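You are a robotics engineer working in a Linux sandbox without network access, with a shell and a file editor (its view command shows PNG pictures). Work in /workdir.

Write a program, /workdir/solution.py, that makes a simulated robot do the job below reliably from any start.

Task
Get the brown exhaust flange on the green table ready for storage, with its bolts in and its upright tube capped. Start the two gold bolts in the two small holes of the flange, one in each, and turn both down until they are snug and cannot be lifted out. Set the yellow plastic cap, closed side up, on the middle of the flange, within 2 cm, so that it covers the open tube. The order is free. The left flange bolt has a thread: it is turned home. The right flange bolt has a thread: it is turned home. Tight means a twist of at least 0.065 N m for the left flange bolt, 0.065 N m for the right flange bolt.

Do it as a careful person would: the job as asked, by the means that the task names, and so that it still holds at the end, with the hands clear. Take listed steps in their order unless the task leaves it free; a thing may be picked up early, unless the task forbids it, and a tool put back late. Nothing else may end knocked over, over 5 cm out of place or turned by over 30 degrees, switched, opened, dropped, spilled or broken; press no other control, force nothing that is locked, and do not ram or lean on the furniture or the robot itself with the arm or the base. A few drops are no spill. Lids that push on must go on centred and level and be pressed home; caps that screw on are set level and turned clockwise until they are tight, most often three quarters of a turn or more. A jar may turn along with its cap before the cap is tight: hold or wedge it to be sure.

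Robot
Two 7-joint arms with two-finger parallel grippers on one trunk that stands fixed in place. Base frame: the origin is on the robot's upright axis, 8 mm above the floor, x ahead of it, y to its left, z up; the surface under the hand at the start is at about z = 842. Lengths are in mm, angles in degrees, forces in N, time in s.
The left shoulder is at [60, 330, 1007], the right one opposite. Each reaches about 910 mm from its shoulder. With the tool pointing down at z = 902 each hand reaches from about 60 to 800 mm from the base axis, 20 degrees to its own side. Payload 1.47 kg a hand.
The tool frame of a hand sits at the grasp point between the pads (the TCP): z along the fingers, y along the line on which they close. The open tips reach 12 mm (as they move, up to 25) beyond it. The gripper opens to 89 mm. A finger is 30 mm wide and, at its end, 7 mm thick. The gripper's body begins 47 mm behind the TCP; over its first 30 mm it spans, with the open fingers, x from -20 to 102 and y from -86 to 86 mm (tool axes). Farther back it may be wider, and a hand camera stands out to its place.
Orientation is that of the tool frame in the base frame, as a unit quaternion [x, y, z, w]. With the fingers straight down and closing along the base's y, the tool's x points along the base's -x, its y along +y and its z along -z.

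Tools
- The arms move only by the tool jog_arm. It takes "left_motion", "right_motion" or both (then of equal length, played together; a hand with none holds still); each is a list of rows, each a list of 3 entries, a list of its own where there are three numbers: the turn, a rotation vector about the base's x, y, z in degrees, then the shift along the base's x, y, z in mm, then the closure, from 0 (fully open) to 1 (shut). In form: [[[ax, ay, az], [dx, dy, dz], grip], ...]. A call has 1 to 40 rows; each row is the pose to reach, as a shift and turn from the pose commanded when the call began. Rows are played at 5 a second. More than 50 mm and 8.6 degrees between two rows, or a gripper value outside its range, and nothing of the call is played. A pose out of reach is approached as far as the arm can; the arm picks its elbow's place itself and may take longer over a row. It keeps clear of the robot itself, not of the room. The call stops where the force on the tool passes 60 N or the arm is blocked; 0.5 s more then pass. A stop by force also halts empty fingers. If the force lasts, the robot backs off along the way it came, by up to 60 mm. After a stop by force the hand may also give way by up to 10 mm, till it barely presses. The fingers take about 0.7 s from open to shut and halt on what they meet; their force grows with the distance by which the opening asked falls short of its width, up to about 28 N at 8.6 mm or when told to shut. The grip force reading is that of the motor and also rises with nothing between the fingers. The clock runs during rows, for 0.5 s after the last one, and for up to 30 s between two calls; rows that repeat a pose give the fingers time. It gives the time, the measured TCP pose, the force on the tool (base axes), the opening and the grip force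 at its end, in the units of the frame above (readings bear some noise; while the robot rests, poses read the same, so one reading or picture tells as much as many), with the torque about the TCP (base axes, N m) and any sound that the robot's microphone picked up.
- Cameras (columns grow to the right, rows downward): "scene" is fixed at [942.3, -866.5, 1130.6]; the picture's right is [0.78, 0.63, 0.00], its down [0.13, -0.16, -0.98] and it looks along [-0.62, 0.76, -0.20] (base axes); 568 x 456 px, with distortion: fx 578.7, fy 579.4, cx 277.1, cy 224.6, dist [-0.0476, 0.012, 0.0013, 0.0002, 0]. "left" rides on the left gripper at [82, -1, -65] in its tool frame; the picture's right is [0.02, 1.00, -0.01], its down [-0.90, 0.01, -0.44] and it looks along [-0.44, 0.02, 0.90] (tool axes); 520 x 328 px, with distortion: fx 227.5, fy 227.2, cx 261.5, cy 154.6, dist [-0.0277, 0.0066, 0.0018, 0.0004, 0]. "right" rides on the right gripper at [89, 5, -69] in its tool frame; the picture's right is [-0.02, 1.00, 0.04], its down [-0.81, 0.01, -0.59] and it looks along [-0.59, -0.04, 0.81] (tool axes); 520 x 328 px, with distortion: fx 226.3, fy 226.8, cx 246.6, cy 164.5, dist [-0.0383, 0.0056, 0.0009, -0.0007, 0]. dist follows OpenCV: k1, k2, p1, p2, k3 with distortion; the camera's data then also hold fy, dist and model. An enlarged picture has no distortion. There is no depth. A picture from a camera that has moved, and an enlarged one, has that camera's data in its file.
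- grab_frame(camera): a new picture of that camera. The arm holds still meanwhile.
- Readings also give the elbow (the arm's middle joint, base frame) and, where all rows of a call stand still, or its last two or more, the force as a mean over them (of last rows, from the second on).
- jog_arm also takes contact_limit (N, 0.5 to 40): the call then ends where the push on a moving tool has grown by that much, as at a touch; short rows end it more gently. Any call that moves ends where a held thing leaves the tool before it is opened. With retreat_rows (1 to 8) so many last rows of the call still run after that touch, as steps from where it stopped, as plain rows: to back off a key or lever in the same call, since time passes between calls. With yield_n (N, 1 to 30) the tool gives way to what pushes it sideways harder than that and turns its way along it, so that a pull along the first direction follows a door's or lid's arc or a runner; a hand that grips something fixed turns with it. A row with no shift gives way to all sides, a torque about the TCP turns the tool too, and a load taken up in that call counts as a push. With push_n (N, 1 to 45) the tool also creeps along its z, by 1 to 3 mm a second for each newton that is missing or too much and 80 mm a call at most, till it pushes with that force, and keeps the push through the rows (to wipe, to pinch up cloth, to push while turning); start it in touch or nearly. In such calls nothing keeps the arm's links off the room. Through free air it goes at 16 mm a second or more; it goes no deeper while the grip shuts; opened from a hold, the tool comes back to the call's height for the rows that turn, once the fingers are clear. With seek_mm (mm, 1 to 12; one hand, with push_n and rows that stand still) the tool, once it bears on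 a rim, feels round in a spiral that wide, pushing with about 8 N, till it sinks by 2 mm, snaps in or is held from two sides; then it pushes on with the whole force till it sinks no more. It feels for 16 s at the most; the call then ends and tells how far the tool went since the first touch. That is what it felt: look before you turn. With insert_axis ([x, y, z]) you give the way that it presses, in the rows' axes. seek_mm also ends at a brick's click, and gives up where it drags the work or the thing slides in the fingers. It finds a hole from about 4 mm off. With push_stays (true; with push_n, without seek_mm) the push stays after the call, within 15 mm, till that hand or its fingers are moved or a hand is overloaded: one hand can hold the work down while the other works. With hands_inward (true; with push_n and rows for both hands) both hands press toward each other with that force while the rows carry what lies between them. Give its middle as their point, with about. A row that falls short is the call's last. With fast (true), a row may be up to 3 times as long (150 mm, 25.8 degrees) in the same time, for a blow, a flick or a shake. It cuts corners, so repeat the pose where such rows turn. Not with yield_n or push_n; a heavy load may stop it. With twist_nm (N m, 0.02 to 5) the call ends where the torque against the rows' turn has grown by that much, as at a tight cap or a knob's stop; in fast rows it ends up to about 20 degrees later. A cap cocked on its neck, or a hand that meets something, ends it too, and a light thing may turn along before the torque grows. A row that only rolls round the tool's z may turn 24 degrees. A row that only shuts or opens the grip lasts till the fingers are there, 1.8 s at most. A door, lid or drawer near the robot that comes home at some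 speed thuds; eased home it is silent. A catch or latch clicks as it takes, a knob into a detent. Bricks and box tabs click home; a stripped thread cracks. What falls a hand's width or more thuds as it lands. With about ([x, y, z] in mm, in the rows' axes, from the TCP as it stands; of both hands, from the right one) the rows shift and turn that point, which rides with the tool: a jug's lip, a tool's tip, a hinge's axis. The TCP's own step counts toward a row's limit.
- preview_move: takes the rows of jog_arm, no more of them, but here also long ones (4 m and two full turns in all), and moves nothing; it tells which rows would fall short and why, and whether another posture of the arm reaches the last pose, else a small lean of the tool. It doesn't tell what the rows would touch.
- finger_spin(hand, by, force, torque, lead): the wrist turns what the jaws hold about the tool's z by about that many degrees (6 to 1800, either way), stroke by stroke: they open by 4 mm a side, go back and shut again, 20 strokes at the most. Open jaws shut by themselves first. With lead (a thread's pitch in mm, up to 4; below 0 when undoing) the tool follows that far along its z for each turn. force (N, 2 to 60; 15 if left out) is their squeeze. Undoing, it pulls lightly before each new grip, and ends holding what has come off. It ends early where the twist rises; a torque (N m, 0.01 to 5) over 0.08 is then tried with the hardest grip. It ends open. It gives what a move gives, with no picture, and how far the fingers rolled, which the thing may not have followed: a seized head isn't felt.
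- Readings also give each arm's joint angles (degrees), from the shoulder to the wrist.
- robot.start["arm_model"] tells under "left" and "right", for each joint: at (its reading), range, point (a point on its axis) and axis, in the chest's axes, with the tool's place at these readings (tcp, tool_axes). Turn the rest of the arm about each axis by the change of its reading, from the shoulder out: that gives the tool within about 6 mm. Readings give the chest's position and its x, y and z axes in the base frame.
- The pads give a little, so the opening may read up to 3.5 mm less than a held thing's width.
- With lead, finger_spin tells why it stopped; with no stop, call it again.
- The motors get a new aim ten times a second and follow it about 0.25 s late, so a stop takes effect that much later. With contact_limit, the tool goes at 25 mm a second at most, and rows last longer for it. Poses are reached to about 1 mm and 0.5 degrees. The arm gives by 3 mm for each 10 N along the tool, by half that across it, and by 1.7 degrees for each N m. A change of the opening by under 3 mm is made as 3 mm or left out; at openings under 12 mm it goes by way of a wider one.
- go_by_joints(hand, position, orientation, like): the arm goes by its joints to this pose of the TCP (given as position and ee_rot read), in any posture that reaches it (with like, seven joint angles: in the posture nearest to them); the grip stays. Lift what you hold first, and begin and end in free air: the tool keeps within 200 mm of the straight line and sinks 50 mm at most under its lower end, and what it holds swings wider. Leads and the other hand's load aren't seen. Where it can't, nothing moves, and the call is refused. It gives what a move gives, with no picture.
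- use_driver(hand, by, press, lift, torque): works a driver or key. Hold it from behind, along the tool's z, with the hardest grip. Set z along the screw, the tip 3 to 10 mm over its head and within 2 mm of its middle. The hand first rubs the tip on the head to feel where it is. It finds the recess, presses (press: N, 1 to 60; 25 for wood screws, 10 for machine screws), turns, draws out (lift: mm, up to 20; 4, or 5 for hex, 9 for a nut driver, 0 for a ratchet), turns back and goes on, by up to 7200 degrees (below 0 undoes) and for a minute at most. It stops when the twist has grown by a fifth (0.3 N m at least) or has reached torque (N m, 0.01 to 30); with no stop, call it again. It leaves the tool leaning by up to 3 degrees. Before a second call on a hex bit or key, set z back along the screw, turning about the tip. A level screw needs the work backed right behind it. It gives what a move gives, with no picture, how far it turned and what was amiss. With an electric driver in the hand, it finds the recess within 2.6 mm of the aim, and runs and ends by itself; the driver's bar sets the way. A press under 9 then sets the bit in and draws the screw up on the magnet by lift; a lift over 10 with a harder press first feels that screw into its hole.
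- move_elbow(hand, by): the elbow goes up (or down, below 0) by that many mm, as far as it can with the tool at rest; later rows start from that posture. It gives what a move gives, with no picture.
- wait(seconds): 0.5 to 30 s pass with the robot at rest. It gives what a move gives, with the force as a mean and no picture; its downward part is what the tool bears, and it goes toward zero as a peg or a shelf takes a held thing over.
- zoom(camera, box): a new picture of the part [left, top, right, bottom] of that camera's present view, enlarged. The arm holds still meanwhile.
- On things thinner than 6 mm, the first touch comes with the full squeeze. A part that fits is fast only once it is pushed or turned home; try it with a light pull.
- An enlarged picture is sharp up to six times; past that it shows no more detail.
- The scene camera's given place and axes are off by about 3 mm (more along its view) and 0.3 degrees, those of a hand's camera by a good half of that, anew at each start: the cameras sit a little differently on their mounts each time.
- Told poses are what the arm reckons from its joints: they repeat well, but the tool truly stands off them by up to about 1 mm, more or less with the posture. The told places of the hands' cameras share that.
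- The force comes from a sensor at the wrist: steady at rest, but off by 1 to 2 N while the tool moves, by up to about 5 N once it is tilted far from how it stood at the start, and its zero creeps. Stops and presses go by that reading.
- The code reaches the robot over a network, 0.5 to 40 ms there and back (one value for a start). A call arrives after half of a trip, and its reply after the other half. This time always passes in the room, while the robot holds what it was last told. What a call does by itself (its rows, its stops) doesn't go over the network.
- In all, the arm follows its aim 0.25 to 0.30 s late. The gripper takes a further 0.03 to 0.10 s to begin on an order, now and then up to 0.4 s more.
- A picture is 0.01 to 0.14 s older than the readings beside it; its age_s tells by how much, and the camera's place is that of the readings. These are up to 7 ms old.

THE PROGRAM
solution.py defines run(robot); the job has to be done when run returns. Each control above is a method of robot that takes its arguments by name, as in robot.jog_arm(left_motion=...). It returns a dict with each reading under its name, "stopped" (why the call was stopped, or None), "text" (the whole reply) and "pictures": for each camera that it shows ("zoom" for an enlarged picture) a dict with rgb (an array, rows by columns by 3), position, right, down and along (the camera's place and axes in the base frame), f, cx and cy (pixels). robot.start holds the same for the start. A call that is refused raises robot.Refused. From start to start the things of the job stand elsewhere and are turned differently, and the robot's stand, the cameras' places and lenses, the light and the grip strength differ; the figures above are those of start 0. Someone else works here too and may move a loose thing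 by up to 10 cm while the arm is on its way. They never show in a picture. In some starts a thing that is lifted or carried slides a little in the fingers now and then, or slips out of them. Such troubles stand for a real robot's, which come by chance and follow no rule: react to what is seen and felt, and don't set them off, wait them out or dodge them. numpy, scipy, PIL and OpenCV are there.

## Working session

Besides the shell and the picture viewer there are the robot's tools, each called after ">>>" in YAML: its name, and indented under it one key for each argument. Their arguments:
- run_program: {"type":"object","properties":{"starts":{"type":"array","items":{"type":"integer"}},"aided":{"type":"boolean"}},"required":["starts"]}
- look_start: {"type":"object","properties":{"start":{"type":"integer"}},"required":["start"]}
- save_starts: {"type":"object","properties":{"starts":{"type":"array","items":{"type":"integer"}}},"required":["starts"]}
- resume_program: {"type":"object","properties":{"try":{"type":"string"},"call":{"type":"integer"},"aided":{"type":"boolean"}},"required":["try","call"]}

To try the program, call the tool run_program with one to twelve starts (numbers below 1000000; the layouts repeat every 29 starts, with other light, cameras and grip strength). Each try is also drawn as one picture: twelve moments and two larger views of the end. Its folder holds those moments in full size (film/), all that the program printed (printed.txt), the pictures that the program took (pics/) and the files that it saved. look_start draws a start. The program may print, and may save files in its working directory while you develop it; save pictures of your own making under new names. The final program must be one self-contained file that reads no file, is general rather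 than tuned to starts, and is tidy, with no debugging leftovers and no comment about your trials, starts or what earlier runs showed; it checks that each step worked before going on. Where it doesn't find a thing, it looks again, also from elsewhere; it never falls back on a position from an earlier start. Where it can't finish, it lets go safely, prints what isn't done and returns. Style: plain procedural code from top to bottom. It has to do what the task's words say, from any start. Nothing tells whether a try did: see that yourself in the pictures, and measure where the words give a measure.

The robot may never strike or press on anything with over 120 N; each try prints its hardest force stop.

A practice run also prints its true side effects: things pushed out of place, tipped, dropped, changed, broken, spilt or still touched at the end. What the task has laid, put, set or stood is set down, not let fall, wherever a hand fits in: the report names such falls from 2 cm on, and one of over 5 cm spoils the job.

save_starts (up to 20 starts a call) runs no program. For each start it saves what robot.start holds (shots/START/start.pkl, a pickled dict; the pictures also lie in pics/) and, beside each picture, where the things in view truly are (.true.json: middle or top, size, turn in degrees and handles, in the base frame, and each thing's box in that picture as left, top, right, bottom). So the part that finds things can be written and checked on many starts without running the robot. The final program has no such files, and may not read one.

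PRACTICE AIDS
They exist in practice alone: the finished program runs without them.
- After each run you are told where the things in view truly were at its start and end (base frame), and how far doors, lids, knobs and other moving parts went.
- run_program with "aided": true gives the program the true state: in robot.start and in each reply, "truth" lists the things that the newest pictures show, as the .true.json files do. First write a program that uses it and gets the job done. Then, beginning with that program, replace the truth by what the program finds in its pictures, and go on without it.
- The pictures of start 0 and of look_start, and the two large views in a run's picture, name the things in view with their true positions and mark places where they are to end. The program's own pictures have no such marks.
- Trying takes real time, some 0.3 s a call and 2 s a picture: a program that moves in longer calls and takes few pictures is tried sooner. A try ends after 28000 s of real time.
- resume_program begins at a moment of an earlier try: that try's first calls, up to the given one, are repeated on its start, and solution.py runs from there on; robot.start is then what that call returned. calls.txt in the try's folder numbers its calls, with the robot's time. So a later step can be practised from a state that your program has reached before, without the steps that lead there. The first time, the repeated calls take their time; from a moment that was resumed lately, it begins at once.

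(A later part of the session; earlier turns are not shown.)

```bash
cd /workdir; cat src/50_looking.py
```

```text
# ---------------------------------------------------------------- looking

# The loose parts: the height of the middle, the radius of the rim there, the radius
# that looks yellow, and the tilt at which the part lies on its side.
GOLD_BOLT = {"name": "bolt", "shape": BOLT, "middle": 16.5, "rim": COLLAR_RADIUS, "spot": 10, "lying": 102}
YELLOW_CAP = {"name": "cap", "shape": CAP, "middle": 8.0, "rim": CAP_RADIUS, "spot": 22, "lying": 90}
GOOD_MATCH = 0.74


def middle_of(kind, pose):
    return place(pose, kind["middle"] * UP)


def tilt_of(pose):
    return np.degrees(np.arccos(np.clip(unit(pose[0][:, 2])[2], -1, 1)))


def lowest_point(kind, pose):
    return place(pose, kind["shape"]["points"])[:, 2].min()


def centred(kind, rotation, middle):
    return rotation, middle - kind["middle"] * rotation[:, 2]


def resting_height(kind, rotation):
    """How high the part's middle is when it touches the ground."""
    return -lowest_point(kind, centred(kind, rotation, 0 * UP))


def hole(job, side):
    return place(job["flange"], [side * HOLE_OFFSET, 0, PLATE_TOP])


def bolts_in(job, flange):
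    """Shapes and poses that cover the started bolts, however deep they are in."""
    return [(BOLT, compose(flange, (np.eye(3), [side * HOLE_OFFSET, 0, PLATE_TOP - depth])))
            for side in job["started"] for depth in (0, SHANK_LENGTH / 2, SHANK_LENGTH)]


def lens_at(job, tool):
    return dict(job["lens"], pose=compose(tool, job["mount"]))


def load_pose(job):
    return compose(tool_pose(job), job["load"]["in_hand"])


def take_view(job, points=None, margin=0):
    """A picture from the working hand's camera: all of it, or enlarged to some points and a margin round them."""
    tool = tool_pose(job)
    if points is None:
        picture = job["robot"].grab_frame(camera=job["hand"])["pictures"][job["hand"]]
    else:
        lens, points = lens_at(job, tool), np.atleast_2d(points)
        size = np.array(lens["clear"].shape[::-1])
        pixels = project(lens, points).clip(0, size)
        half = np.ptp(pixels, axis=0) / 2 + max(margin * pixels_per_mm(lens, points.mean(0)), 26)
        half = min((half / size).max(), 0.5) * size
        middle = np.clip((pixels.min(0) + pixels.max(0)) / 2, half, size - half)
        box = [int(edge) for edge in np.r_[middle - half, middle + half]]
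        picture = job["robot"].zoom(camera=job["hand"], box=box)["pictures"]["zoom"]
    return corrected(make_view(picture, tool, reading_of(job, "width")), job["mount_error"])


def scene_view(job):
    return make_view(job["robot"].grab_frame(camera="scene")["pictures"]["scene"])


def nearest_end_first(job, wrist_turns):
    return wrist_turns if wrist_turn(job, present_stance(job)) < 180 else wrist_turns[::-1]


def held_back(stance):
    """The stance, moved so that a load in a leaning hand no longer hides what lies under it."""
    return shifted(stance, 2.2 * max(stance[4] - 5, 0) * direction(stance[3]))


def overhead(job, point, wrist, height=HIGH):
    lean = present_stance(job)[4] if job["load"] else 0
    return within_reach(job, held_back(np.r_[point[:2], job["table"] + height, heading(job, point) + wrist, lean]), 25)


def look_round(job, point):
    """Whole pictures to all sides from high above the point."""
    views = []
    for wrist in nearest_end_first(job, range(30, 331, 60)):
        travel(job, overhead(job, point, wrist, HIGH + 30))
        views.append(take_view(job))
    return views


def go_to_see(job, point, radius, swing=0):
    """Brings the camera to a free view of what lies round the point, with the wrist turned by about swing."""
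    now, around = present_stance(job), point + ring(radius, 0, 12)
    options = [overhead(job, point, wrist) for wrist in range(30, 331, 15)]

    def cost(stance):
        lens = lens_at(job, stance_pose(stance))
        unseen = ~in_sight(lens, project(lens, around))
        for shape, pose in ((CYLINDER_HEAD, job["cylinder_head"]), (FLANGE, job["flange"])):
            if pose is not None:
                unseen |= hidden(shape, unplace(pose, lens["pose"][1]), unplace(pose, (point + around) / 2))
        return 1000 * unseen.mean() + abs(abs(wrist_turn(job, stance) - wrist_turn(job, now)) - swing)

    travel(job, min(options, key=cost))


def measure_flange(job, survey):
    """Finds the flange and looks at it from four sides, which also calibrates the hand's camera."""
    pose, score = search_flange(survey, survey[0]["tool"][1], 330, job["table"] + np.array([-10, 0, 10]))
    if score < 0.35:
        return False
    pose, error = fit_shape(survey, FLANGE, pose, [9, 9, 9, 0, 0, 9, 0], [5, 4, 3, 2, 1, 1], np.zeros(6))
    views = []
    for wrist, back in nearest_end_first(job, [(40, 0), (133, 70), (226, 0), (320, 70)]):
        travel(job, overhead(job, pose[1] - back * direction(heading(job, pose[1]) + wrist), wrist))
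        pause(job, 0.5)
        views.append(take_view(job, pose[1] + 25 * UP, 85))
    pose, error = fit_shape(views + survey, FLANGE, pose, [9, 9, 9, 0.1, 0.1, 9, 0.02], [3, 2, 1, 0.5, 0.3, 0.3], error)
    if min(edge_support(corrected(view, error), FLANGE, pose) for view in views) < 0.55:
        return False
    job.update(flange=pose, table=pose[1][2], mount_error=error)
    return True


def survey_table(job, work):
    """Finds the flange, the table's height and edge and the cylinder head, and keeps the pictures."""
    for place_to_look in [work, work] + list(work + ring(200, 0, 4)):
        survey = look_round(job, place_to_look)
        if measure_flange(job, survey):
            break
    else:
        raise RuntimeError("the flange was not found")
    survey = [corrected(view, job["mount_error"]) for view in survey]
    head, score = search_cylinder_head(survey, survey[0]["tool"][1], job["table"])
    job.update(cylinder_head=head if score > 0.12 else None, edge=search_table_edge(survey, job["flange"][1]), survey=survey)
    map_clutter(job, survey)


def see_flange(job, capped=False):
    """Renews the flange's pose from where the hand is, and tells how far its holes have moved."""
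    def fitted(view, pose):
        covers = bolts_in(job, pose)
        covers += [(CAP, compose(pose, (np.eye(3), TUBE_TOP * UP)))] if capped else []
        covers += [(job["load"]["kind"]["shape"], load_pose(job))] if job["load"] else []
        for cover in covers:
            view = dict(view, clear=view["clear"] * ~ndimage.binary_dilation(silhouette(view, *cover), iterations=5))
        pose = fit_shape([view], FLANGE, pose, [5, 5, 0, 0, 0, 5, 0], [6, 4, 3, 2, 1, 0.5, 0.3])
        return pose, edge_support(view, FLANGE, pose)

    def best_fit(view):
        rotation, position = job["flange"]
        fits = [fitted(view, job["flange"])]
        if fits[0][1] < 0.8:
            guesses = [(turn("z", yaw) @ rotation, position) for yaw in (-12, -6, 6)]
            guesses.append(search_flange([view], position, 180, [job["table"]])[0] or job["flange"])
            fits += [fit for fit in (fitted(view, guess) for guess in guesses) if fit[1] > fits[0][1] + 0.02]
        return max(fits, key=lambda fit: fit[1])

    before = [hole(job, side) for side in (1, -1)]
    pose, support = best_fit(take_view(job, place(job["flange"], FLANGE["points"]), 12))
    for wrist in (None, 140, 220):
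        if support < 0.62:
            if wrist:
                travel(job, overhead(job, job["flange"][1], wrist))
            pause(job, 1)
            pose, support = best_fit(take_view(job))
    if support < 0.62:
        raise RuntimeError("the flange is not to be seen")
    if pose[0][:, 0] @ job["flange"][0][:, 0] < 0:
        pose = (pose[0] @ turn("z", 180), pose[1])
    job["flange"] = pose
    return length(np.array([hole(job, side) for side in (1, -1)]) - before).max()


def hover_over_flange(job, stance_for):
    """Goes to a stance that depends on the flange's pose, and follows the flange if it has moved."""
    for _ in range(6):
        stance = stance_for()
        travel(job, stance)
        moved = see_flange(job)
        if moved < 2 and length(tool_pose(job)[1] - stance[:3]) < 6:
            return stance_for()
    raise RuntimeError("the flange does not come to rest")


def floor_at(job, point):
    on_plate = cv2.pointPolygonTest(np.float32(plate_outline(0)[:, :2]), tuple(unplace(job["flange"], point)[:2]), False)
    return job["table"] + (PLATE_TOP if on_plate > 0 else 0)


def ways_to_lie(kind, tilts):
    """Rotations in which the part stands either way up or lies at one of the tilts."""
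    rolls, ends = ((0, 30), (0, 180)) if kind is GOLD_BOLT else ((0,), (0,))
    standing = [turn("ZY", [yaw, tilt]) for tilt in ends for yaw in range(0, 60, 20)]
    return standing + [turn("ZYZ", [yaw, tilt, roll]) for tilt in tilts for yaw in range(0, 360, 20) for roll in rolls]


def see_patch(job, kind, point):
    """An enlarged view, with the pixels of the yellow thing nearest to the point."""
    view = take_view(job, point, 40 + kind["rim"])
    spots = [spot for spot, _ in search_yellow([view], point, 80, point[2] + 4, kind["spot"]) if not is_taken(job, spot)]
    return view, yellow_patch(view, min(spots, key=lambda spot: length(spot - point), default=point), kind["rim"])


def see_part(job, kind, point):
    """The pose of the loose part at the point, or None. One that may have fallen is looked at from two sides."""
    def resting(middle):
        foot = np.r_[middle[:2], floor_at(job, middle)]
        poses = [centred(kind, way, foot + resting_height(kind, way) * UP) for way in ways_to_lie(kind, [kind["lying"]])]
        return match_patches(sights, kind["shape"], poses, [3, 3, 0, 0, 0, 15, 0.02 if kind is YELLOW_CAP else 0])

    go_to_see(job, point, 50)
    sights = [see_patch(job, kind, point)]
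    pose, score = resting(point)
    if score > 0.45 and (score < GOOD_MATCH or job["last_seen"] is not None):
        go_to_see(job, middle_of(kind, pose), 50, swing=100)
        sights.append(see_patch(job, kind, middle_of(kind, pose)))
        pose, score = resting(crossing(sights))
        poses = [centred(kind, way, crossing(sights)) for way in ways_to_lie(kind, range(25, 160, 26))]
        propped, better = match_patches(sights, kind["shape"], poses, [3, 3, 3, 12, 12, 12, 0])
        if better > score + 0.05:
            pose, score = propped, better
    if score < GOOD_MATCH:
        return None
    if kind is YELLOW_CAP and tilt_of(pose) > 90:
        pose = centred(kind, pose[0] @ turn("y", 180), middle_of(kind, pose))
    map_clutter(job, [sights[0][0]], (kind["shape"], pose), keep_beyond=50)
    return pose


def see_part_again(job, kind, pose):
    """The pose of a part, measured anew from close by."""
    view = take_view(job, middle_of(kind, pose), kind["rim"] + 14)
    fits = [fit_shape([view], kind["shape"], (pose[0], pose[1] + shift), [3, 3, 0, 0, 0, 5, 0], [2, 1.5, 1, 0.6, 0.3, 0.2])
            for shift in [0 * UP, *ring(2.5, 0, 4)]]
    pose = max(fits, key=lambda fit: edge_support(view, kind["shape"], fit))
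    if edge_support(view, kind["shape"], pose) < (0.55 if tilt_of(pose) < 10 else 0.4):
        raise RuntimeError(f"the {kind['name']} is no longer where it was")
    return pose


def is_taken(job, spot):
    """Whether a golden spot is a bolt that is in its hole already, or a plug of the cylinder head."""
    if any(length((spot - hole(job, side))[:2]) < 16 for side in job["started"]):
        return True
    return job["cylinder_head"] is not None and gap_to_block(spot, job["cylinder_head"], DECK_HALF, DECK_TOP) < 5


def from_edge(job, points):
    return unplace(job["edge"], points)[..., 0]


def map_clutter(job, views, *known, keep_beyond=None):
    """Notes where things stand on the table, other than the flange with its bolts and a known part.

    With keep_beyond, what was noted farther than that from the part stays in the map.
    """
    things = [(FLANGE, job["flange"]), *known, *bolts_in(job, job["flange"])]
    points = np.vstack([search_clutter(view, things, job["table"]) for view in views])
    points = points[(from_edge(job, points) > 10) & (gap_to_flange(job, points) > 4)][:, :2]
    if keep_beyond:
        noted = job["clutter"].data
        points = np.vstack([points, noted[length(noted - known[0][1][1][:2]) > keep_beyond]])
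    job["clutter"] = cKDTree(2 * np.unique(np.round(points / 2), axis=0))


def find_part(job, kind, target):
    """Looks for a loose part, ever more widely. Gives its pose."""
    near = target if job["last_seen"] is None else job["last_seen"]
    near = np.r_[near[:2], job["table"] + kind["middle"]]

    def from_above():
        go_to_see(job, near, 90)
        return [take_view(job)]

    sources = [from_above, lambda: [scene_view(job)], lambda: look_round(job, near)]
    sources += [lambda offset=offset: look_round(job, near + offset) for offset in ring(180, 0, 3)]
    if job["last_seen"] is None:
        sources.insert(0, lambda: job["survey"])
    for source in sources:
        spots = search_yellow(source(), near, 460, near[2] + 4, kind["spot"])
        spots = [(spot - 4 * UP, score) for spot, score in spots if score > 0.18 and not is_taken(job, spot)]
        spots.sort(key=lambda entry: length(entry[0] - near) / 1500 - min(entry[1], 0.033 * kind["spot"]))
        for spot, _ in spots[:4]:
            pose = see_part(job, kind, spot)
            if pose is not None:
                job["last_seen"] = middle_of(kind, pose)
                return pose
    raise LookupError(f"no loose {kind['name']} was found")


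def see_load(job):
    """Renews how the held part sits in the fingers, between which it may have slid and tipped."""
    kind, (rotation, position) = job["load"]["kind"], job["load"]["in_hand"]
    middle, down = middle_of(kind, (rotation, position)), -tool_pose(job)[0][2]
    view = take_view(job, middle_of(kind, load_pose(job)), kind["rim"] + 18)
    view["pose"] = relative(tool_pose(job), view["pose"])

    def fitted(sag, aside, tip):
        pose = (turn("y", tip) @ rotation, middle + sag * down + [aside, 0, 0] + turn("y", tip) @ (position - middle))
        pose = fit_shape([view], kind["shape"], pose, [2, 0.5, 3, 1, 3, 1, 0], [1.5, 1, 0.6, 0.3, 0.2, 0.2])
        return pose, edge_support(view, kind["shape"], pose)

    fits = [fitted(sag, 0, 0) for sag in range(0, 9, 2)]
    if max(support for _, support in fits) < 0.75:
        fits += [fitted(sag, aside, tip) for sag in range(0, 10, 3) for aside in (-4, 0, 4) for tip in range(-24, 25, 12)]
    pose, support = max(fits, key=lambda fit: fit[1])
    if support < 0.55:
        raise RuntimeError(f"the {kind['name']} is not to be made out in the fingers")
    job["load"]["in_hand"] = pose


def see_bolt_in_hole(job, side):
    """The pose of the bolt that stands in that hole, or None."""
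    mouth = hole(job, side)
    view = take_view(job, mouth + 15 * UP, 28)
    poses = [(turn("z", yaw), mouth - depth * UP) for yaw in range(0, 60, 20) for depth in np.linspace(0, SHANK_LENGTH, 6)]
    fits = [fit_shape([view], BOLT, pose, [0.4, 0.4, 3, 0, 0, 15, 0], [2, 1.5, 1, 0.5, 0.3]) for pose in poses]
    pose = max(fits, key=lambda fit: edge_support(view, BOLT, fit))
    return pose if edge_support(view, BOLT, pose) > 0.55 else None


def cap_is_on_tube(job):
    """Whether the cap is seen lying level on the middle of the tube's rim."""
    rim = place(job["flange"], TUBE_TOP * UP)
    view = take_view(job, rim, 50)
    patch = yellow_patch(view, rim + CAP_HEIGHT * UP, CAP_RADIUS)
    pose, score = match_patches([(view, patch)], CAP, [(np.eye(3), rim)], [3, 3, 0, 4, 4, 0, 0.02])
    return score > GOOD_MATCH and length(pose[1] - rim) < 6 and tilt_of(pose) < 8
```

```bash
cd /workdir; head -c 28000 src/60_job.py
```

```text
# ---------------------------------------------------------------- choosing grasps

GRIP_OVER_COLLAR = 3.0
HEAD_GRIP = COLLAR_TOP + GRIP_OVER_COLLAR + tip_reach(HEAD_WIDTH)   # the TCP over the tip of a held bolt
REGRIP_WIDTH = 25.0     # passes the corners of a bolt's head and still misses the tube
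OPEN_BY = 16.0          # how much wider than a part the fingers stand on their way to it and from it
LEANS = np.arange(-35, 66, 5)


def ranked(job, stances, width, at_flange=False):
    """The stances that will do, first those with the most room and reach and the least lean."""
    stances = [stance for stance in stances if abs(wrist_turn(job, stance) - 180) < 155 - 0.6 * abs(stance[4])
               and spare_reach(job, shifted(stance, 30 * UP)) > 3]
    rooms = room(job, stances, width + OPEN_BY, at_flange) if stances else []
    merits = [min(gap, 24) + min(spare_reach(job, stance), 25) / 2 - abs(stance[4]) / 4
              - abs(wrist_turn(job, stance) - 180) * (0.01 + abs(stance[4]) / 1000) for stance, gap in zip(stances, rooms)]
    return [stances[i] for i in np.argsort(merits)[::-1] if rooms[i] >= 3]


def varied(job, options):
    """The options, beginning with another one after each setback."""
    first = job["setbacks"] % max(len(options), 1)
    return options[first:] + options[:first]


def best_of(stances, what):
    if not stances:
        raise LookupError(f"the hand cannot get to {what}")
    return stances[0]


def rim_width(kind, pose):
    return 2 * kind["rim"] * length(pose[0][0])


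def rim_grasps(job, kind, pose, new_tilt=None):
    """Stances that pinch the part's rim so that it can be put down at a new tilt, or from any side just to move it.

    The pads reach as far past the middle as the ground allows, both now and then.
    """
    tilt, middle, grasps = tilt_of(pose), middle_of(kind, pose), []
    change = 0 if new_tilt is None else tilt - new_tilt
    heights = (middle[2] - floor_at(job, middle) - 1, resting_height(kind, turn("y", tilt - change)))
    offsets = np.arange(-9.0, 9.1)
    ways = [bearing(pose[0][:, 2])] if change and 10 < tilt < 170 else range(0, 360, 15)
    for sense in (1, -1) if change > 10 else (1,):
        for lean in LEANS:
            leans = np.array([lean, np.clip(lean - sense * change, *LEANS[[0, -1]])])
            depths = np.min([(height - (PAD_HALF + np.sign(angle) * offsets) * abs(np.sin(angle))) / np.cos(angle)
                             for angle, height in zip(np.radians(leans), heights)], 0).clip(None, 9)
            best = (depths - 0.05 * abs(offsets)).argmax()
            for pick in (best, 0, -1) if new_tilt is None and lean == 0 else (best,):
                if depths[pick] > 3 and abs(lean - sense * change - leans[1]) < 6:
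                    in_hand = [offsets[pick], 0, tip_reach(rim_width(kind, pose)) - depths[pick]]
                    grasps += [stance_holding(middle, way + 90 - 90 * sense, lean, in_hand) for way in ways]
    return grasps


def stance_holding(point, yaw, lean, in_hand):
    """The stance that brings a point given in the tool frame to the point given in the base frame."""
    stance = np.r_[point, yaw, lean]
    return shifted(stance, -stance_pose(stance)[0] @ in_hand)


def lean_for(in_hand, tilt=0):
    """The hand's lean that brings a part, held as given, to that tilt."""
    upright = np.degrees(np.arctan2(in_hand[0][0, 2], -in_hand[0][2, 2]))
    lean = min(wrap(upright + tilt), wrap(upright - tilt), key=lambda lean: abs(lean - LEANS.mean()))
    return np.clip(lean, *LEANS[[0, -1]])


def setting_stance(kind, in_hand, foot, yaw, lean):
    """The stance in which the part, held as given, touches the ground with its middle over that point of it."""
    stance = stance_holding(foot, yaw, lean, middle_of(kind, in_hand))
    return shifted(stance, (foot[2] - lowest_point(kind, compose(stance_pose(stance), in_hand))) * UP)


def setting_stances(kind, in_hand, foot, lean):
    return [setting_stance(kind, in_hand, foot, yaw, lean) for yaw in range(0, 360, 15)]


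def capping_stances(job, in_hand):
    stances = setting_stances(YELLOW_CAP, in_hand, place(job["flange"], TUBE_TOP * UP), lean_for(in_hand))
    return ranked(job, stances, 2 * CAP_RADIUS, at_flange=True)


def next_tilt(kind, pose):
    """A part that is upside down goes by way of its side."""
    return kind["lying"] if tilt_of(pose) > kind["lying"] + 15 else 0


def useful_grasps(job, kind, pose):
    """Grasps with which the part can be fitted, or, if it is not upright, be brought nearer to that on the spot."""
    if kind is GOLD_BOLT and tilt_of(pose) < 10:
        grasps = [np.r_[pose[1] + HEAD_GRIP * UP, bearing(pose[0][:, 0]) + yaw, 0] for yaw in range(0, 360, 60)]
        return ranked(job, grasps, HEAD_WIDTH)
    tilt, width = next_tilt(kind, pose), rim_width(kind, pose)
    foot = np.r_[middle_of(kind, pose)[:2], job["table"]]

    def has_goal(grasp):
        in_hand = relative(stance_pose(grasp), pose)
        if tilt_of(pose) < 10:
            return capping_stances(job, in_hand)
        return ranked(job, setting_stances(kind, in_hand, foot, lean_for(in_hand, tilt)), width)

    return [grasp for grasp in ranked(job, rim_grasps(job, kind, pose, tilt), width)[:8] if has_goal(grasp)]


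def plan_rearranging(job, kind, pose, spots):
    """A grasp, its width, and the stance in which the part is then put down better than it lies."""
    for tilt in [next_tilt(kind, pose), None] if tilt_of(pose) > 10 else [None]:
        width = max(rim_width(kind, pose), BOLT_LENGTH if tilt is None and tilt_of(pose) > 10 else 0)
        for grasp in varied(job, ranked(job, rim_grasps(job, kind, pose, tilt), width)[:4]):
            in_hand = relative(stance_pose(grasp), pose)
            lean = grasp[4] if tilt is None else lean_for(in_hand, tilt)
            for spot in spots:
                for goal in ranked(job, setting_stances(kind, in_hand, spot, lean), width):
                    if useful_grasps(job, kind, compose(stance_pose(goal), in_hand)):
                        return grasp, width, goal
    raise LookupError(f"the {kind['name']} lies where the fingers cannot take it")


# ---------------------------------------------------------------- picking up and putting down

def take_hold(job, kind, pose, grasp, width, new_place=None):
    """Grips the part, to fit it or to take it to a new place. It is looked at from close by, in case it has moved."""
    job["asked_width"] = width + OPEN_BY
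    travel(job, shifted(grasp, 30 * UP))
    for go in (lower, trim):
        seen = see_part_again(job, kind, pose)
        pose, grasp = seen, shifted(grasp, middle_of(kind, seen) - middle_of(kind, pose))
        go(job, grasp)
    least = width if new_place is None else 0.6 * rim_width(kind, pose)
    set_opening(job, least - 12)
    if not least - 3.5 < reading_of(job, "width") < width + 3:
        raise RuntimeError(f"the fingers did not close on the {kind['name']} as they should")
    job["load"] = {"kind": kind, "width": reading_of(job, "width"), "in_hand": relative(tool_pose(job), pose),
                   "ready": new_place is None, "rest": grasp if new_place is None else new_place}


def lower(job, goal):
    """Goes the last stretch to the goal, on which nothing should be met."""
    slide(job, goal, 5, contact_limit=5)
    if tool_pose(job)[1][2] > goal[2] + 2.5:
        raise RuntimeError("the hand met something on its way down")


def lift_load(job):
    slide(job, shifted(present_stance(job), CARRY * UP), 4)


def touch_down(job, foot, yaw):
    """Brings the load upright over that point and lowers it till it is felt to rest."""
    seat = setting_stance(job["load"]["kind"], job["load"]["in_hand"], foot, yaw, lean_for(job["load"]["in_hand"]))
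    if length((seat - present_stance(job))[:2]) > 10:
        slide(job, shifted(seat, CARRY * UP), 15)
    lower(job, shifted(seat, 4 * UP))
    trim(job, shifted(seat, 4 * UP))
    if not slide(job, shifted(seat, -6 * UP), 0.7, contact_limit=3):
        raise RuntimeError(f"the {job['load']['kind']['name']} met nothing where it should have come to rest")


def let_go(job, margin=OPEN_BY):
    if job["load"]:
        job["last_seen"], job["load"] = middle_of(job["load"]["kind"], load_pose(job)), None
    set_opening(job, reading_of(job, "width") + margin)


def put_down(job):
    """Sets what the hand may hold down at the place of rest that was chosen for it."""
    if job["load"]:
        lift_load(job)
        travel(job, shifted(job["load"]["rest"], CARRY * UP))
        slide(job, shifted(job["load"]["rest"], -CARRY * UP), 0.7, contact_limit=3)
        let_go(job)
        rise(job, tool_pose(job)[1][2] - job["table"] + 50)


def roomy_spots(job, views, middle):
    """Some spots of bare table in easy reach, first those with the most space round them and a short way."""
    options = []
    for spot, space in search_bare_table(views, np.r_[middle[:2], job["table"]], job["clutter"]):
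        space = min(space, gap_to_flange(job, spot), from_edge(job, spot) / 2)
        if space > 33 and 30 < spare_reach(job, np.r_[spot + 90 * UP, 0, 0]) < 360:
            way = length((spot - middle)[:2])
            options.append((spot, min(space, 70) - way / 10 + (100 if way < 1 else 0)))
    spots = []
    for spot, _ in sorted(options, key=lambda option: -option[1]):
        if len(spots) < 12 and all(length(spot - other) > 35 for other in spots):
            spots.append(spot)
    return spots


def rearrange(job, kind, pose):
    """Takes up a part that has fallen over, or stands too far off or too near other things."""
    views = look_round(job, middle_of(kind, pose))
    map_clutter(job, views, (kind["shape"], pose))
    take_hold(job, kind, pose, *plan_rearranging(job, kind, pose, roomy_spots(job, views, middle_of(kind, pose))))


def fetch(job, kind, target):
    """Ends with such a part from near the target held the way in which it is fitted."""
    for _ in range(6):
        if job["load"] and job["load"]["ready"] and job["load"]["kind"] is kind:
            return
        put_down(job)
        pose = find_part(job, kind, target)
        grasps = varied(job, useful_grasps(job, kind, pose)[:3]) if tilt_of(pose) < 10 else []
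        if grasps:
            take_hold(job, kind, pose, grasps[0], HEAD_WIDTH if kind is GOLD_BOLT else rim_width(kind, pose))
        else:
            rearrange(job, kind, pose)
    raise RuntimeError(f"the {kind['name']} could not be brought to stand where it can be taken")


# ---------------------------------------------------------------- the bolts

def free_turns(job, mouth):
    """The longest run of wrist turns, 5 degrees apart, in which the hand has room over a hole at that point."""
    turns = np.arange(25, 336, 5)
    stances = [np.r_[mouth + (HEAD_GRIP - SHANK_LENGTH) * UP, heading(job, mouth) + wrist, 0] for wrist in turns]
    runs, _ = ndimage.label(room(job, stances, REGRIP_WIDTH, at_flange=True) > 10)
    return turns[runs == 1 + np.bincount(runs, minlength=2)[1:].argmax()]


def can_work_at(job, mouth, margin):
    return (spare_reach(job, np.r_[mouth + (HEAD_GRIP + 23) * UP, 0, 0]) > 2 + margin
            and len(free_turns(job, mouth)) > 15 + margin)


def turning_range(job, side):
    """The least and the greatest wrist turn between which the hand can turn a bolt in that hole."""
    if not can_work_at(job, hole(job, side), 0):
        raise RuntimeError("the hand has no room to turn a bolt in that hole")
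    return free_turns(job, hole(job, side))[[0, -1]]


def make_room_to_work(job, sides):
    """If the hand cannot turn a bolt in these holes, slides the flange a little by its tube."""
    if all(can_work_at(job, hole(job, side), 0 if job["load"] else 3) for side in sides):
        return
    put_down(job)
    views = look_round(job, job["flange"][1])
    see_flange(job)
    map_clutter(job, views)
    outline = place(job["flange"], FLANGE["points"])

    def space(shift):
        swept = np.vstack([outline + 0.6 * shift, outline + shift])
        return min(job["clutter"].query(swept[:, :2])[0].min(), from_edge(job, job["flange"][1] + shift) - 50)

    for distance in range(8, job["slack"] + 1, 4):
        shifts = [shift for shift in ring(distance, 0, 24)
                  if all(can_work_at(job, hole(job, side) + shift, 10) for side in sides) and space(shift) > 2]
        if shifts:
            break
    else:
        raise LookupError("the flange lies where the hand cannot turn the bolts")

    def over_tube():
        top = place(job["flange"], (TUBE_TOP + 10 + tip_reach(2 * TUBE_RADIUS)) * UP)
        stances = [np.r_[top, bearing(job["flange"][0][:, 0]) + yaw, 0] for yaw in (0, 30, 150, 180, 210, 330)]
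        return best_of(ranked(job, stances, 2 * TUBE_RADIUS, at_flange=True), "the flange's tube")

    job["asked_width"] = 2 * TUBE_RADIUS + OPEN_BY
    grip = shifted(hover_over_flange(job, over_tube), -30 * UP)
    lower(job, grip)
    set_opening(job, 2 * TUBE_RADIUS - 10)
    slide(job, shifted(grip, max(shifts, key=space)), 4, contact_limit=10)
    job["slack"] -= round(length((tool_pose(job)[1] - grip[:3])[:2]))
    let_go(job)
    rise(job, 110)
    see_flange(job)


def over_hole(job, side, wrist):
    """The stance that holds a bolt well over the hole, as near to that wrist turn as there is room for."""
    wrist = np.clip(wrist, *turning_range(job, side))
    return np.r_[hole(job, side) + (HEAD_GRIP + (CARRY + 2 if job["load"] else 23)) * UP, heading(job, hole(job, side)) + wrist, 0]


def feel_height(job):
    """Touches the flange's plate with the fingertips, which ties the camera's heights to the hand's."""
    side = min((1, -1), key=lambda side: length(hole(job, side) - SHOULDER[job["hand"]]))
    job["asked_width"] = HEAD_WIDTH
    touch = hover_over_flange(job, lambda: over_hole(job, side, 180))
    touch[2] = hole(job, side)[2] + tip_reach(HEAD_WIDTH)
    lower(job, shifted(touch, 9 * UP))
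    if not slide(job, shifted(touch, -9 * UP), 0.8, contact_limit=3):
        raise RuntimeError("the plate was not felt where it was seen")
    error = (tool_pose(job)[1][2] - touch[2]) * UP
    job["mount_error"] = job["mount_error"] + np.r_[error @ lens_at(job, tool_pose(job))["pose"][0], 0, 0, 0]
    job.update(table=job["table"] + error[2], flange=(job["flange"][0], job["flange"][1] + error))
    rise(job, 100)


def roll_steps(degrees, sink=0.0, pace=22):
    """Steps that turn the upright hand about its own axis."""
    count = max(1, int(np.ceil(abs(degrees) / pace)))
    return [(share * degrees * UP, -share * sink * UP) for share in np.arange(1, count + 1) / count]


def ease_off(job):
    """Lets go of a push or a pull along the upright."""
    for _ in range(4):
        excess = reading_of(job, "force")[2] - job["hanging"]
        if abs(excess) > 2:
            jog(job, [(0 * UP, GIVE * excess * UP)] * 2)


def holds_fast(job):
    """Pulls lightly on what the fingers hold, and tells whether it stays down."""
    level = tool_pose(job)[1][2]
    for _ in range(15):
        push = reading_of(job, "force")[2] - job["hanging"]
        if push < -2:
            ease_off(job)
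            return True
        if tool_pose(job)[1][2] > level + 3:
            break
        jog(job, [(0 * UP, (0.8 + GIVE * max(push, 0)) * UP)] * 3)
    return False


def stand_on_hole(job, side):
    """Brings the tip of the held bolt down on the hole, with the tube out of the camera's way and a stroke to spare."""
    def awkwardness(wrist):
        from_tube = wrap(heading(job, hole(job, side)) + wrist - bearing(hole(job, -side) - hole(job, side)))
        return abs(wrist - wrist_turn(job, present_stance(job))) + 3 * max(55 - abs(from_tube), 0)

    job["started"].discard(side)
    lift_load(job)
    least, most = turning_range(job, side)
    wrist = min(range(min(least + 130, most), most + 1, 5), key=awkwardness)
    yaw = hover_over_flange(job, lambda: over_hole(job, side, wrist))[3]
    see_load(job)
    job["started"].add(side)
    touch_down(job, hole(job, side), yaw)


def catch_thread(job, side):
    """Turns the held bolt under a light push, and tells whether a pull then shows that the thread holds."""
    stroke = wrist_turn(job, present_stance(job)) - turning_range(job, side)[0]
    jog(job, [(0 * UP, 0 * UP)] * 3, push_n=5)
    jog(job, roll_steps(-stroke), push_n=5, twist_nm=0.06)
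    return holds_fast(job)


def start_bolt(job, side):
    """Ends with a bolt caught in the thread. One that has slid in the fingers is gripped anew on the hole."""
    fetch(job, GOLD_BOLT, 2 * hole(job, side) - hole(job, -side))
    stand_on_hole(job, side)
    rotation, tip = job["load"]["in_hand"]
    if length(tip[:2]) < 1.8 and length(rotation[:2, 2]) < np.radians(3.5):
        if not catch_thread(job, side):
            raise RuntimeError("the thread did not catch")
    let_go(job, REGRIP_WIDTH - HEAD_WIDTH)


def meet_started_bolt(job, side):
    """Brings the open fingers round the head of the bolt in that hole, and gives the bolt's pose."""
    job["asked_width"] = REGRIP_WIDTH
    if length(tool_pose(job)[1] - hole(job, side) - (HEAD_GRIP - 7) * UP) > 16:
        hover_over_flange(job, lambda: over_hole(job, side, 180))
    else:
        see_flange(job)
    bolt = see_bolt_in_hole(job, side)
    if bolt is None:
        job["started"].discard(side)
        raise RuntimeError("the bolt is not in its hole")
    grip = np.r_[bolt[1] + HEAD_GRIP * UP, present_stance(job)[3], 0]
    lower(job, grip)
    trim(job, grip)
    return bolt


def regrip(job, most, to_flats):
    """Turns the open hand back as far as it may and grips the head's flats. Gives the torque reading without load."""
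    back = most + 5 - wrist_turn(job, present_stance(job))
    steps = roll_steps(back - (back - to_flats) % 60)
    if jog(job, steps + steps[-1:]):
        raise RuntimeError("the open hand met something as it turned back")
    idle = reading_of(job, "moment")[2]
    set_opening(job, 0)
    if abs(reading_of(job, "width") - HEAD_WIDTH) > 1.8:
        raise RuntimeError("the fingers missed the flats of the bolt")
    return idle


def turn_home(job, side):
    """Runs the bolt down in quick strokes till its collar is near the plate, and snugs it in slow ones."""
    least, most = turning_range(job, side)
    for _ in range(12):
        bolt = meet_started_bolt(job, side)
        gap = bolt[1][2] + SHANK_LENGTH - hole(job, side)[2]
        idle = regrip(job, most, bearing(bolt[0][:, 0]) - present_stance(job)[3])
        for _ in range(40):
            stroke = wrist_turn(job, present_stance(job)) - least
            gap -= PITCH * stroke / 360
            if gap < 1.3 or jog(job, roll_steps(-stroke, PITCH * stroke / 360), twist_nm=0.07):
                break
            set_opening(job, REGRIP_WIDTH)
            idle = regrip(job, most, 0)
        snug = gap < 1.3 and final_stroke(job, least, idle)
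        set_opening(job, REGRIP_WIDTH)
        if snug:
            return
    raise RuntimeError("the bolt turns without getting tight")


def final_stroke(job, least, idle):
    """Turns slowly, and in small steps once the collar rubs. Tells whether the bolt got snug.

    The hand presses down meanwhile, or the light flange would turn along.
    """
    still, twists = [(0 * UP, 0 * UP)] * 5, [0.0]
    jog(job, still, push_n=10)
    rubs = jog(job, roll_steps(least - wrist_turn(job, present_stance(job)), pace=8), push_n=10, twist_nm=0.04)
    if rubs or reading_of(job, "moment")[2] - idle > 0.035:
        jog(job, still, push_n=25)
        while len(twists) < 10 and max(twists) < FIRM and wrist_turn(job, present_stance(job)) > least - 10:
            jog(job, [(-1.2 * UP, 0 * UP)] + [(-2.4 * UP, 0 * UP)] * 2)
            twists.append(reading_of(job, "moment")[2] - idle)
    ease_off(job)
    return max(twists) >= FIRM or (len(twists) == 10 and min(twists[-3:]) > SNUG)


def fit_bolt(job, side):
    make_room_to_work(job, {1, -1} - job["started"] | {side})
    if job["load"] or side not in job["started"]:
        start_bolt(job, side)
    turn_home(job, side)
    rise(job, 90)
    see_flange(job)
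    bolt = see_bolt_in_hole(job, side)
    if bolt is None or bolt[1][2] + SHANK_LENGTH - hole(job, side)[2] > 1.5:
        raise RuntimeError("the bolt's collar is not down on the plate")
    job["tight"].add(side)


# ---------------------------------------------------------------- the cap

def fit_cap(job):
    def over_tube():
        return held_back(shifted(best_of(capping_stances(job, job["load"]["in_hand"]), "the tube"), (CARRY + 2) * UP))

    fetch(job, YELLOW_CAP, job["flange"][1])
    lift_load(job)
    yaw = hover_over_flange(job, over_tube)[3]
    see_load(job)
    touch_down(job, place(job["flange"], TUBE_TOP * UP), yaw)
    let_go(job)
    rise(job, 135)
    see_flange(job, capped=True)
    if not cap_is_on_tube(job):
        raise RuntimeError("the cap does not lie level on the tube")


# ---------------------------------------------------------------- the job

def back_off(job):
    """After a setback: lets go of anything that is not free to be lifted, and takes the hand clear of the work."""
    if holds_fast(job) if job["load"] else job["asked_width"] < reading_of(job, "width") - 2:
        let_go(job, 8)
    if not job["load"]:
        rise(job, 95)
    if abs(np.array(reading_of(job, "joint angles"))[[0, 2, 4]]).max() > 150:
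        square_up_arm(job)
    pause(job, 1)


def attempt(job, what, step, tries):
    """Runs a step of the job, anew after each setback, and tells whether it got done."""
    for job["setbacks"] in range(tries):
        try:
            if job["setbacks"]:
                back_off(job)
            step()
            return True
        except (RuntimeError, job["robot"].Refused) as setback:
            print(f"{what}: {setback}")
        except LookupError as dead_end:
            print(f"{what}: {dead_end}")
            break
    return False


def begin(robot):
    """Finds roughly where the work is in the first pictures and picks the arm that reaches it best."""
    job = {"robot": robot, "reading": robot.start, "asked_width": FULL_WIDTH, "mount_error": np.zeros(6),
           "table": NOMINAL_TABLE, "flange": None, "cylinder_head": None, "clutter": None, "survey": [], "load": None,
           "last_seen": None, "started": set(), "tight": set(), "hanging": 0.0, "slack": FLANGE_SLACK}
    pictures = robot.start["pictures"]
    views = {hand: make_view(pictures[hand], tool_pose(dict(job, hand=hand)), FULL_WIDTH) for hand in SHOULDER}
    views["scene"] = make_view(pictures["scene"])
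    flange, _ = search_flange(list(views.values()), [350, 0], 1000, NOMINAL_TABLE + np.array([-8, 0, 8]))
    caps = search_yellow(list(views.values()), flange[1], 420, flange[1][2] + 12, YELLOW_CAP["spot"])
    work = (flange[1] + (caps[0][0] if caps else flange[1])) / 2
    job["hand"] = min(SHOULDER, key=lambda hand: length((work + flange[1]) / 2 - SHOULDER[hand]))
    lens = make_view(pictures[job["hand"]], tool_pose(job), 0.0)
    job.update(lens=lens, mount=relative(lens["tool"], lens["told"]))
    return job, work


def run(robot):
    job, work = begin(robot)
    park_other_arm(job, work)
    square_up_arm(job)
    attempt(job, "looking over the table", lambda: survey_table(job, work), 2)
    attempt(job, "feeling the height", lambda: feel_height(job), 4)
    far = max((1, -1), key=lambda side: length(hole(job, side) - SHOULDER[job["hand"]]))
    undone = []
    for what, step in (("far bolt", lambda: fit_bolt(job, far)), ("near bolt", lambda: fit_bolt(job, -far)),
                       ("cap", lambda: fit_cap(job))):
        job["last_seen"] = None
        if not attempt(job, what, step, 12):
            undone.append(what)
    rise(job, HIGH)
    print("not done: " + ", ".join(undone) if undone else "done")
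```

```bash
cd /workdir; cat dev/build.sh; echo ------; cat dev/debug.py; echo ------; cat dev/x_drop.py; echo ------; cat dev/ev.py; echo -----; cat dev/lg.sh; cat dev/ed.py; ls runs | tail -8
```

```text
cd /workdir; cat src/*.py > dev/lib.py
if [ "$1" = final ]; then cp dev/lib.py solution.py; else cat dev/lib.py $1 dev/debug.py > solution.py; fi
python3 -c "import solution"; rm -rf __pycache__
------


# ---- practice-only instrumentation
import traceback as _tb, time as _time
np.set_printoptions(suppress=True, linewidth=200, precision=1)
_LOG = []
def _log(*a): _LOG.append(' '.join(str(x) for x in a))
def _f(x):
    if isinstance(x, tuple) and len(x) == 2 and isinstance(x[0], np.ndarray) and x[0].shape == (3, 3):
        return f"<{x[1]} y{bearing(x[0][:,0]):.1f} t{tilt_of(x):.1f}>"
    if isinstance(x, dict): return x.get('name', '.')
    if isinstance(x, (tuple, list)): return '(' + ','.join(_f(y) for y in x) + ')' if len(x) < 4 else f'[{len(x)}]'
    if isinstance(x, np.ndarray): return str(x) if x.size < 8 else f'[{len(x)}]'
    if isinstance(x, float): return f'{x:.2f}'
    return '.' if callable(x) else str(x)
_J = {}
def _wrap(name):
    fn = globals().get(name)
    if fn is None: return
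    def w(*a, **k):
        if a and isinstance(a[0], dict) and 'robot' in a[0]: _J['job'] = a[0]
        try: r = fn(*a, **k)
        except Exception as e:
            _log('!', name, repr(e)); raise
        extra = ''
        j = _J.get('job')
        if name in ('see_flange', 'measure_flange', 'feel_height'): extra = _f(j['flange']) + f" sup {_J.get('sup',0):.2f}"
        if name in ('measure_flange', 'feel_height') and j['flange']: extra += f" me {j['mount_error'].round(2).tolist()} sc {length(j['flange'][0][0]):.4f} table {j['table']:.1f}"
        if name == 'see_load' and j['load']: extra = f"{j['load']['in_hand'][1]} axis {np.degrees(j['load']['in_hand'][0][:2,2])} sup {_J.get('sup',0):.2f}"
        if name == 'see_bolt_in_hole': extra = f"sup {_J.get('sup',0):.2f}"
        _log('>', name, ' '.join(_f(x) for x in a[1:]), '=', _f(r), extra)
        return r
    globals()[name] = w
for _n in 'see_flange measure_flange feel_height park_other_arm see_load see_bolt_in_hole match_patches search_cylinder_head search_flange take_hold see_part_again holds_fast cap_is_on_tube plan_rearranging roomy_spots catch_thread final_stroke fit_bolt fit_cap'.split(): _wrap(_n)
_es = edge_support
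def edge_support(*a):
    _J['sup'] = _es(*a); return _J['sup']
class _R:
    def __init__(s, r): s._r = r; s.start = r.start; s.Refused = r.Refused; s.n = 0; s.last = {}
    def __getattr__(s, name):
        def call(**k):
            r = getattr(s._r, name)(**k); s.n += 1
            if 'time' in r:
                h = 'left' if 'left_motion' in k else 'right' if 'right_motion' in k else _J['job']['hand']
                rows = k.get(h + '_motion', [[0, 0, 0]])
                st = present_stance({'reading': r, 'hand': h})
                ex = [l[:150] for l in r['text'].split('\n') if not l.startswith(('chest', 'left_', 'right_', 'time')) and 'joints allow' not in l]
                _log(f"{s.n} {r['time']} {name[:3]} {h[0]}{len(rows)}", {a: b for a, b in k.items() if 'motion' not in a} or '', st, 'F', r[h + '_force'], 'Mz', r[h + '_moment'][2], 'w', r[h + '_width'], 'q', [round(q) for q in r[h + '_joint angles']], 'el', round(r[h + '_elbow'][2]), ex or '')
            else:
                tr = []
                for t in r.get('truth') or []:
                    if 'flange' in t['name'] or 'cap' in t['name']:
                        d = f"{t['name'][:5]}{[int(x) for x in t['centre']]}y{t['yaw']:.0f}t{t['tilt']}"
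                        j = _J.get('job')
                        if j and j['load'] and j['load']['kind']['name'] in t['name'] and length(t['centre'] - tool_pose(j)[1]) < 50: d += f" inhand{unplace(tool_pose(j), t['centre'])}"
                        if s.last.get(t['name']) != d: tr.append(d); s.last[t['name']] = d
                _log(s.n, name, k.get('camera', r['text'][:200]), k.get('box', ''), ' '.join(tr))
                for p in r.get('pictures', {}).values():
                    j = _J.get('job')
                    if j: _J.setdefault('pics', []).append((s.n, {a: b for a, b in p.items() if a != 'rgb'}, tool_pose(j), reading_of(j, 'width'), {a: (j[a] if a != 'load' or not j[a] else dict(j[a], kind=j[a]['kind']['name'])) for a in ('mount_error', 'table', 'flange', 'cylinder_head', 'load', 'hand', 'mount')}))
            return r
        return call
_run = run
def run(robot):
    import pickle
    t = _time.process_time()
    try: _run(_R(robot))
    except Exception: print(_tb.format_exc()[-900:])
    finally:
        _log('cpu', _time.process_time() - t)
        open('log.txt', 'w').write('\n'.join(_LOG)); pickle.dump(_J.get('pics'), open('pics.pkl', 'wb'))
------


_travel, _dropped = travel, {}
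def travel(job, goal):
    ld = job["load"]
    key = ld and (ld["kind"]["name"], _dropped.get("side"))
    if ld and ld["ready"] and key not in _dropped:
        _dropped[key] = 1
        rng = np.random.default_rng(int(abs(job["table"] * 1000)) + len(_dropped))
        way = plan_path(job, goal); way = way[:rng.integers(max(1, len(way) // 3), len(way)) + 1]
        rotation, position = tool_pose(job)
        shut = 1 - job["asked_width"] / FULL_WIDTH; opened = 1 - (ld["width"] + 8) / FULL_WIDTH
        rows = [[Rotation.from_matrix(stance_pose(s)[0] @ rotation.T).as_rotvec(degrees=True).tolist(), (s[:3] - position).tolist(), shut if i < len(way) - 2 else opened] for i, s in enumerate(way)]
        job["reading"] = job["robot"].jog_arm(**{job["hand"] + "_motion": rows})
        job.update(load=None, last_seen=tool_pose(job)[1], asked_width=ld["width"] + 8)
        raise RuntimeError("TEST DROP slipped")
    _travel(job, goal)
def fit_bolt(job, side):
    _dropped["side"] = side
    make_room_to_work(job, {1, -1} - job["started"] | {side})
    start_bolt(job, side)
    rise(job, 100)
------
import sys,re
L=open('/workdir/runs/'+sys.argv[1]+'/log.txt').read().split('\n'); a,b=(int(x) for x in (sys.argv[2:4] or (0,9999))); n=0; out=[]
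for l in L:
    m=re.match(r'(\d+) ',l)
    if m: n=int(m[1])
    if not a<=n<=b: continue
    if re.match(r'\d+ (zoom|grab)',l):
        for q in re.finditer(r'(reser|left |right)\[(-?\d+), (-?\d+), (-?\d+)\]y(-?\d+)t(\w+)( inhand)?',l):
            if n>30 and not q[7]: out.append(f'@{n}{q[1][:3]}({q[2]},{q[3]},{q[4]})t{q[6]}')
    elif l.startswith(('> match_patch','> see_part_again','> locate')):
        q=re.findall(r'<\[([^\]]*)\] y([-\d.]+) t([\d.]+)>(?:,([\d.]+))?',l.split('=')[-1])
        out.append(l[2]+('(%d,%d,%d)'%tuple(round(float(x)) for x in q[0][0].split())+f't{float(q[0][2]):.0f} {q[0][3]}' if q else '-'))
    elif l.startswith('> plan_rearr'): out.append('PLAN'+re.sub(r'\.\d*','',re.sub(r' +',' ',l.split('=')[-1])))
    elif l.startswith('> take_hold'): out.append('HOLD')
    elif l.startswith(('! fit_','> fit_')): out.append(f'@{n}'+(l.split('(',1)[-1][1:34] if l[0]=='!' else 'OK')+'\n')
print(' '.join(out))
-----
# usage: lg.sh RUN from to [width]
sed -n "$2,$3p" /workdir/runs/$1/log.txt | sed -e "s/stopped in row/STOP/; s/ (right hand)//; s/ (left hand)//; s/  */ /g; s/\[ /[/g; s/{'contact_limit': \([0-9.]*\)}/cl\1/; s/{'twist_nm': \([0-9.]*\)}/tw/; s/, /,/g; s/out of reach,approached as far as the arm can/OOR/; s/zoom [a-z]* \[[0-9,]*\]/zoom/" | sed -e "s/ q \[[-0-9,]*\] el [0-9]*//; s/ jog//" | cut -c1-${4:-150}
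import re,glob
def sub(old, new):
    hits=[p for p in sorted(glob.glob('/workdir/src/*.py')) if old in open(p).read()]
    assert len(hits)==1 and open(hits[0]).read().count(old)==1,(old,hits)
    s=open(hits[0]).read(); open(hits[0],'w').write(s.replace(old,new))
def fn(name, new):
    """replace a whole top-level function"""
    pat=re.compile(r'^def '+name+r'\(.*?(?=^\S|\Z)(?<=\n)',re.S|re.M)
    for p in sorted(glob.glob('/workdir/src/*.py')):
        s=open(p).read(); m=re.search(r'^def '+name+r'\(',s,re.M)
        if m:
            e=re.search(r'^[^\s]',s[m.end():].split('\n',1)[1],re.M)
            end=len(s) if not e else m.end()+len(s[m.end():].split('\n',1)[0])+1+e.start()
            tail='\n\n\n' if (e or not p.endswith('60_job.py')) else '\n'
            open(p,'w').write(s[:m.start()]+(new.strip('\n')+tail if new.strip() else '')+s[end:]); return
    raise KeyError(name)
016_start19
016_start20
016_start21
016_start22
017_start20
017_start23
017_start24
017_start25
```

```bash
cd /workdir; sh dev/build.sh; cp -r src dev/src_v4a
```

```text
(no output)
```

>>> run_program:
  starts: [23,24,26]
  aided: true

```text
start 23: the program ran to its end; ended at 465 s after 283 calls; force stops 0; side effects: none; picture: runs/018_start23/film.png
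truly, at the start (base frame, mm): exhaust flange middle [650.0, -116.0, 868.0], turned -42.0 degrees; reservoir cap middle [582.0, -460.0, 848.0], turned -157.0 degrees; fourth spark plug middle [493.0, -327.0, 978.0], turned 59.0 degrees; third spark plug middle [446.0, -407.0, 978.0], turned 59.0 degrees; second spark plug middle [399.0, -486.0, 978.0], turned 59.0 degrees; cylinder head middle [388.0, -426.0, 903.0], turned 59.0 degrees; left flange bolt middle [508.0, -187.0, 856.0], turned -45.0 degrees; first spark plug middle [352.0, -565.0, 978.0], turned 59.0 degrees; right flange bolt middle [678.0, -259.0, 856.0], turned -45.0 degrees; feeler gauge middle [742.0, -34.0, 846.0], turned 82.0 degrees
truly, at the end (base frame, mm): exhaust flange middle [655.0, -115.0, 868.0], turned -41.0 degrees; reservoir cap middle [655.0, -115.0, 903.0], turned -176.0 degrees; left flange bolt middle [612.0, -77.0, 861.0], turned -123.0 degrees; right flange bolt middle [698.0, -153.0, 861.0], turned -34.0 degrees; feeler gauge middle [742.0, -34.0, 846.0], turned 82.0 degrees; fourth spark plug middle [493.0, -327.0, 978.0], turned 59.0 degrees; connecting rod middle [866.0, -172.0, 851.0], turned 9.0 degrees; bearing shell middle [853.0, 78.0, 850.0], turned 59.0 degrees; third spark plug middle [446.0, -407.0, 978.0], turned 59.0 degrees; m-ten bolt middle [776.0, -418.0, 859.0], turned 45.0 degrees; spanner middle [913.0, -296.0, 844.0], turned 20.0 degrees; m-ten bolt middle [735.0, -451.0, 859.0], turned 84.0 degrees; m-ten bolt middle [802.0, -454.0, 859.0], turned -3.0 degrees; cylinder head middle [388.0, -426.0, 903.0], turned 59.0 degrees; second spark plug middle [399.0, -486.0, 978.0], turned 59.0 degrees
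near bolt: the thread did not catch
cap: the cap is no longer where it was
done

start 24: the program ran to its end; ended at 441 s after 260 calls; force stops 0; side effects: none; picture: runs/018_start24/film.png
truly, at the start (base frame, mm): exhaust flange middle [657.0, -112.0, 883.0], turned -65.0 degrees; reservoir cap middle [805.0, -373.0, 863.0], turned 24.0 degrees; fourth spark plug middle [545.0, -400.0, 992.0], turned 63.0 degrees; third spark plug middle [503.0, -482.0, 992.0], turned 63.0 degrees; left flange bolt middle [571.0, -201.0, 871.0], turned -43.0 degrees; cylinder head middle [446.0, -504.0, 918.0], turned 63.0 degrees; second spark plug middle [461.0, -564.0, 992.0], turned 63.0 degrees; first spark plug middle [419.0, -645.0, 992.0], turned 63.0 degrees; right flange bolt middle [743.0, -265.0, 871.0], turned -43.0 degrees
truly, at the end (base frame, mm): exhaust flange middle [669.0, -108.0, 883.0], turned -76.0 degrees; reservoir cap middle [670.0, -108.0, 918.0], turned 46.0 degrees; right flange bolt middle [683.0, -164.0, 876.0], turned -46.0 degrees; left flange bolt middle [655.0, -53.0, 876.0], turned -36.0 degrees; feeler gauge middle [829.0, -90.0, 860.0], turned 89.0 degrees; bearing shell middle [791.0, 61.0, 865.0], turned 39.0 degrees; connecting rod middle [861.0, -201.0, 866.0], turned 63.0 degrees; fourth spark plug middle [545.0, -400.0, 992.0], turned 63.0 degrees; m-ten bolt middle [814.0, -450.0, 873.0], turned 83.0 degrees; m-ten bolt middle [862.0, -427.0, 873.0], turned 87.0 degrees; third spark plug middle [503.0, -482.0, 992.0], turned 63.0 degrees
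done

start 26: the program ran to its end; ended at 426 s after 261 calls; force stops 0; side effects: none; picture: runs/018_start26/film.png
truly, at the start (base frame, mm): exhaust flange middle [562.0, -190.0, 876.0], turned -136.0 degrees; reservoir cap middle [539.0, -345.0, 856.0], turned 57.0 degrees; third spark plug middle [356.0, -514.0, 985.0], turned 49.0 degrees; fourth spark plug middle [417.0, -445.0, 985.0], turned 49.0 degrees; second spark plug middle [295.0, -583.0, 985.0], turned 49.0 degrees; cylinder head middle [295.0, -522.0, 911.0], turned 49.0 degrees; first spark plug middle [234.0, -652.0, 985.0], turned 49.0 degrees; left flange bolt middle [460.0, -277.0, 864.0], turned -49.0 degrees; right flange bolt middle [625.0, -358.0, 864.0], turned -49.0 degrees; bolt dish middle [596.0, -644.0, 857.0], turned 33.0 degrees; m-ten bolt middle [672.0, -564.0, 866.0], turned -7.0 degrees; m-ten bolt middle [709.0, -533.0, 866.0], turned 32.0 degrees; tappet tray middle [399.0, -830.0, 858.0], turned 16.0 degrees; m-ten bolt middle [723.0, -592.0, 866.0], turned 18.0 degrees
truly, at the end (base frame, mm): exhaust flange middle [568.0, -185.0, 876.0], turned -143.0 degrees; reservoir cap middle [569.0, -185.0, 911.0], turned 58.0 degrees; right flange bolt middle [614.0, -151.0, 869.0], turned -73.0 degrees; left flange bolt middle [523.0, -220.0, 869.0], turned -44.0 degrees; connecting rod middle [746.0, -295.0, 859.0], turned -17.0 degrees; bearing shell middle [715.0, -12.0, 858.0], turned 33.0 degrees; fourth spark plug middle [417.0, -445.0, 985.0], turned 49.0 degrees; feeler gauge middle [803.0, -113.0, 854.0], turned 145.0 degrees; third spark plug middle [356.0, -514.0, 985.0], turned 49.0 degrees; m-ten bolt middle [709.0, -533.0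, 866.0], turned 32.0 degrees; m-ten bolt middle [672.0, -564.0, 866.0], turned -7.0 degrees
done
```

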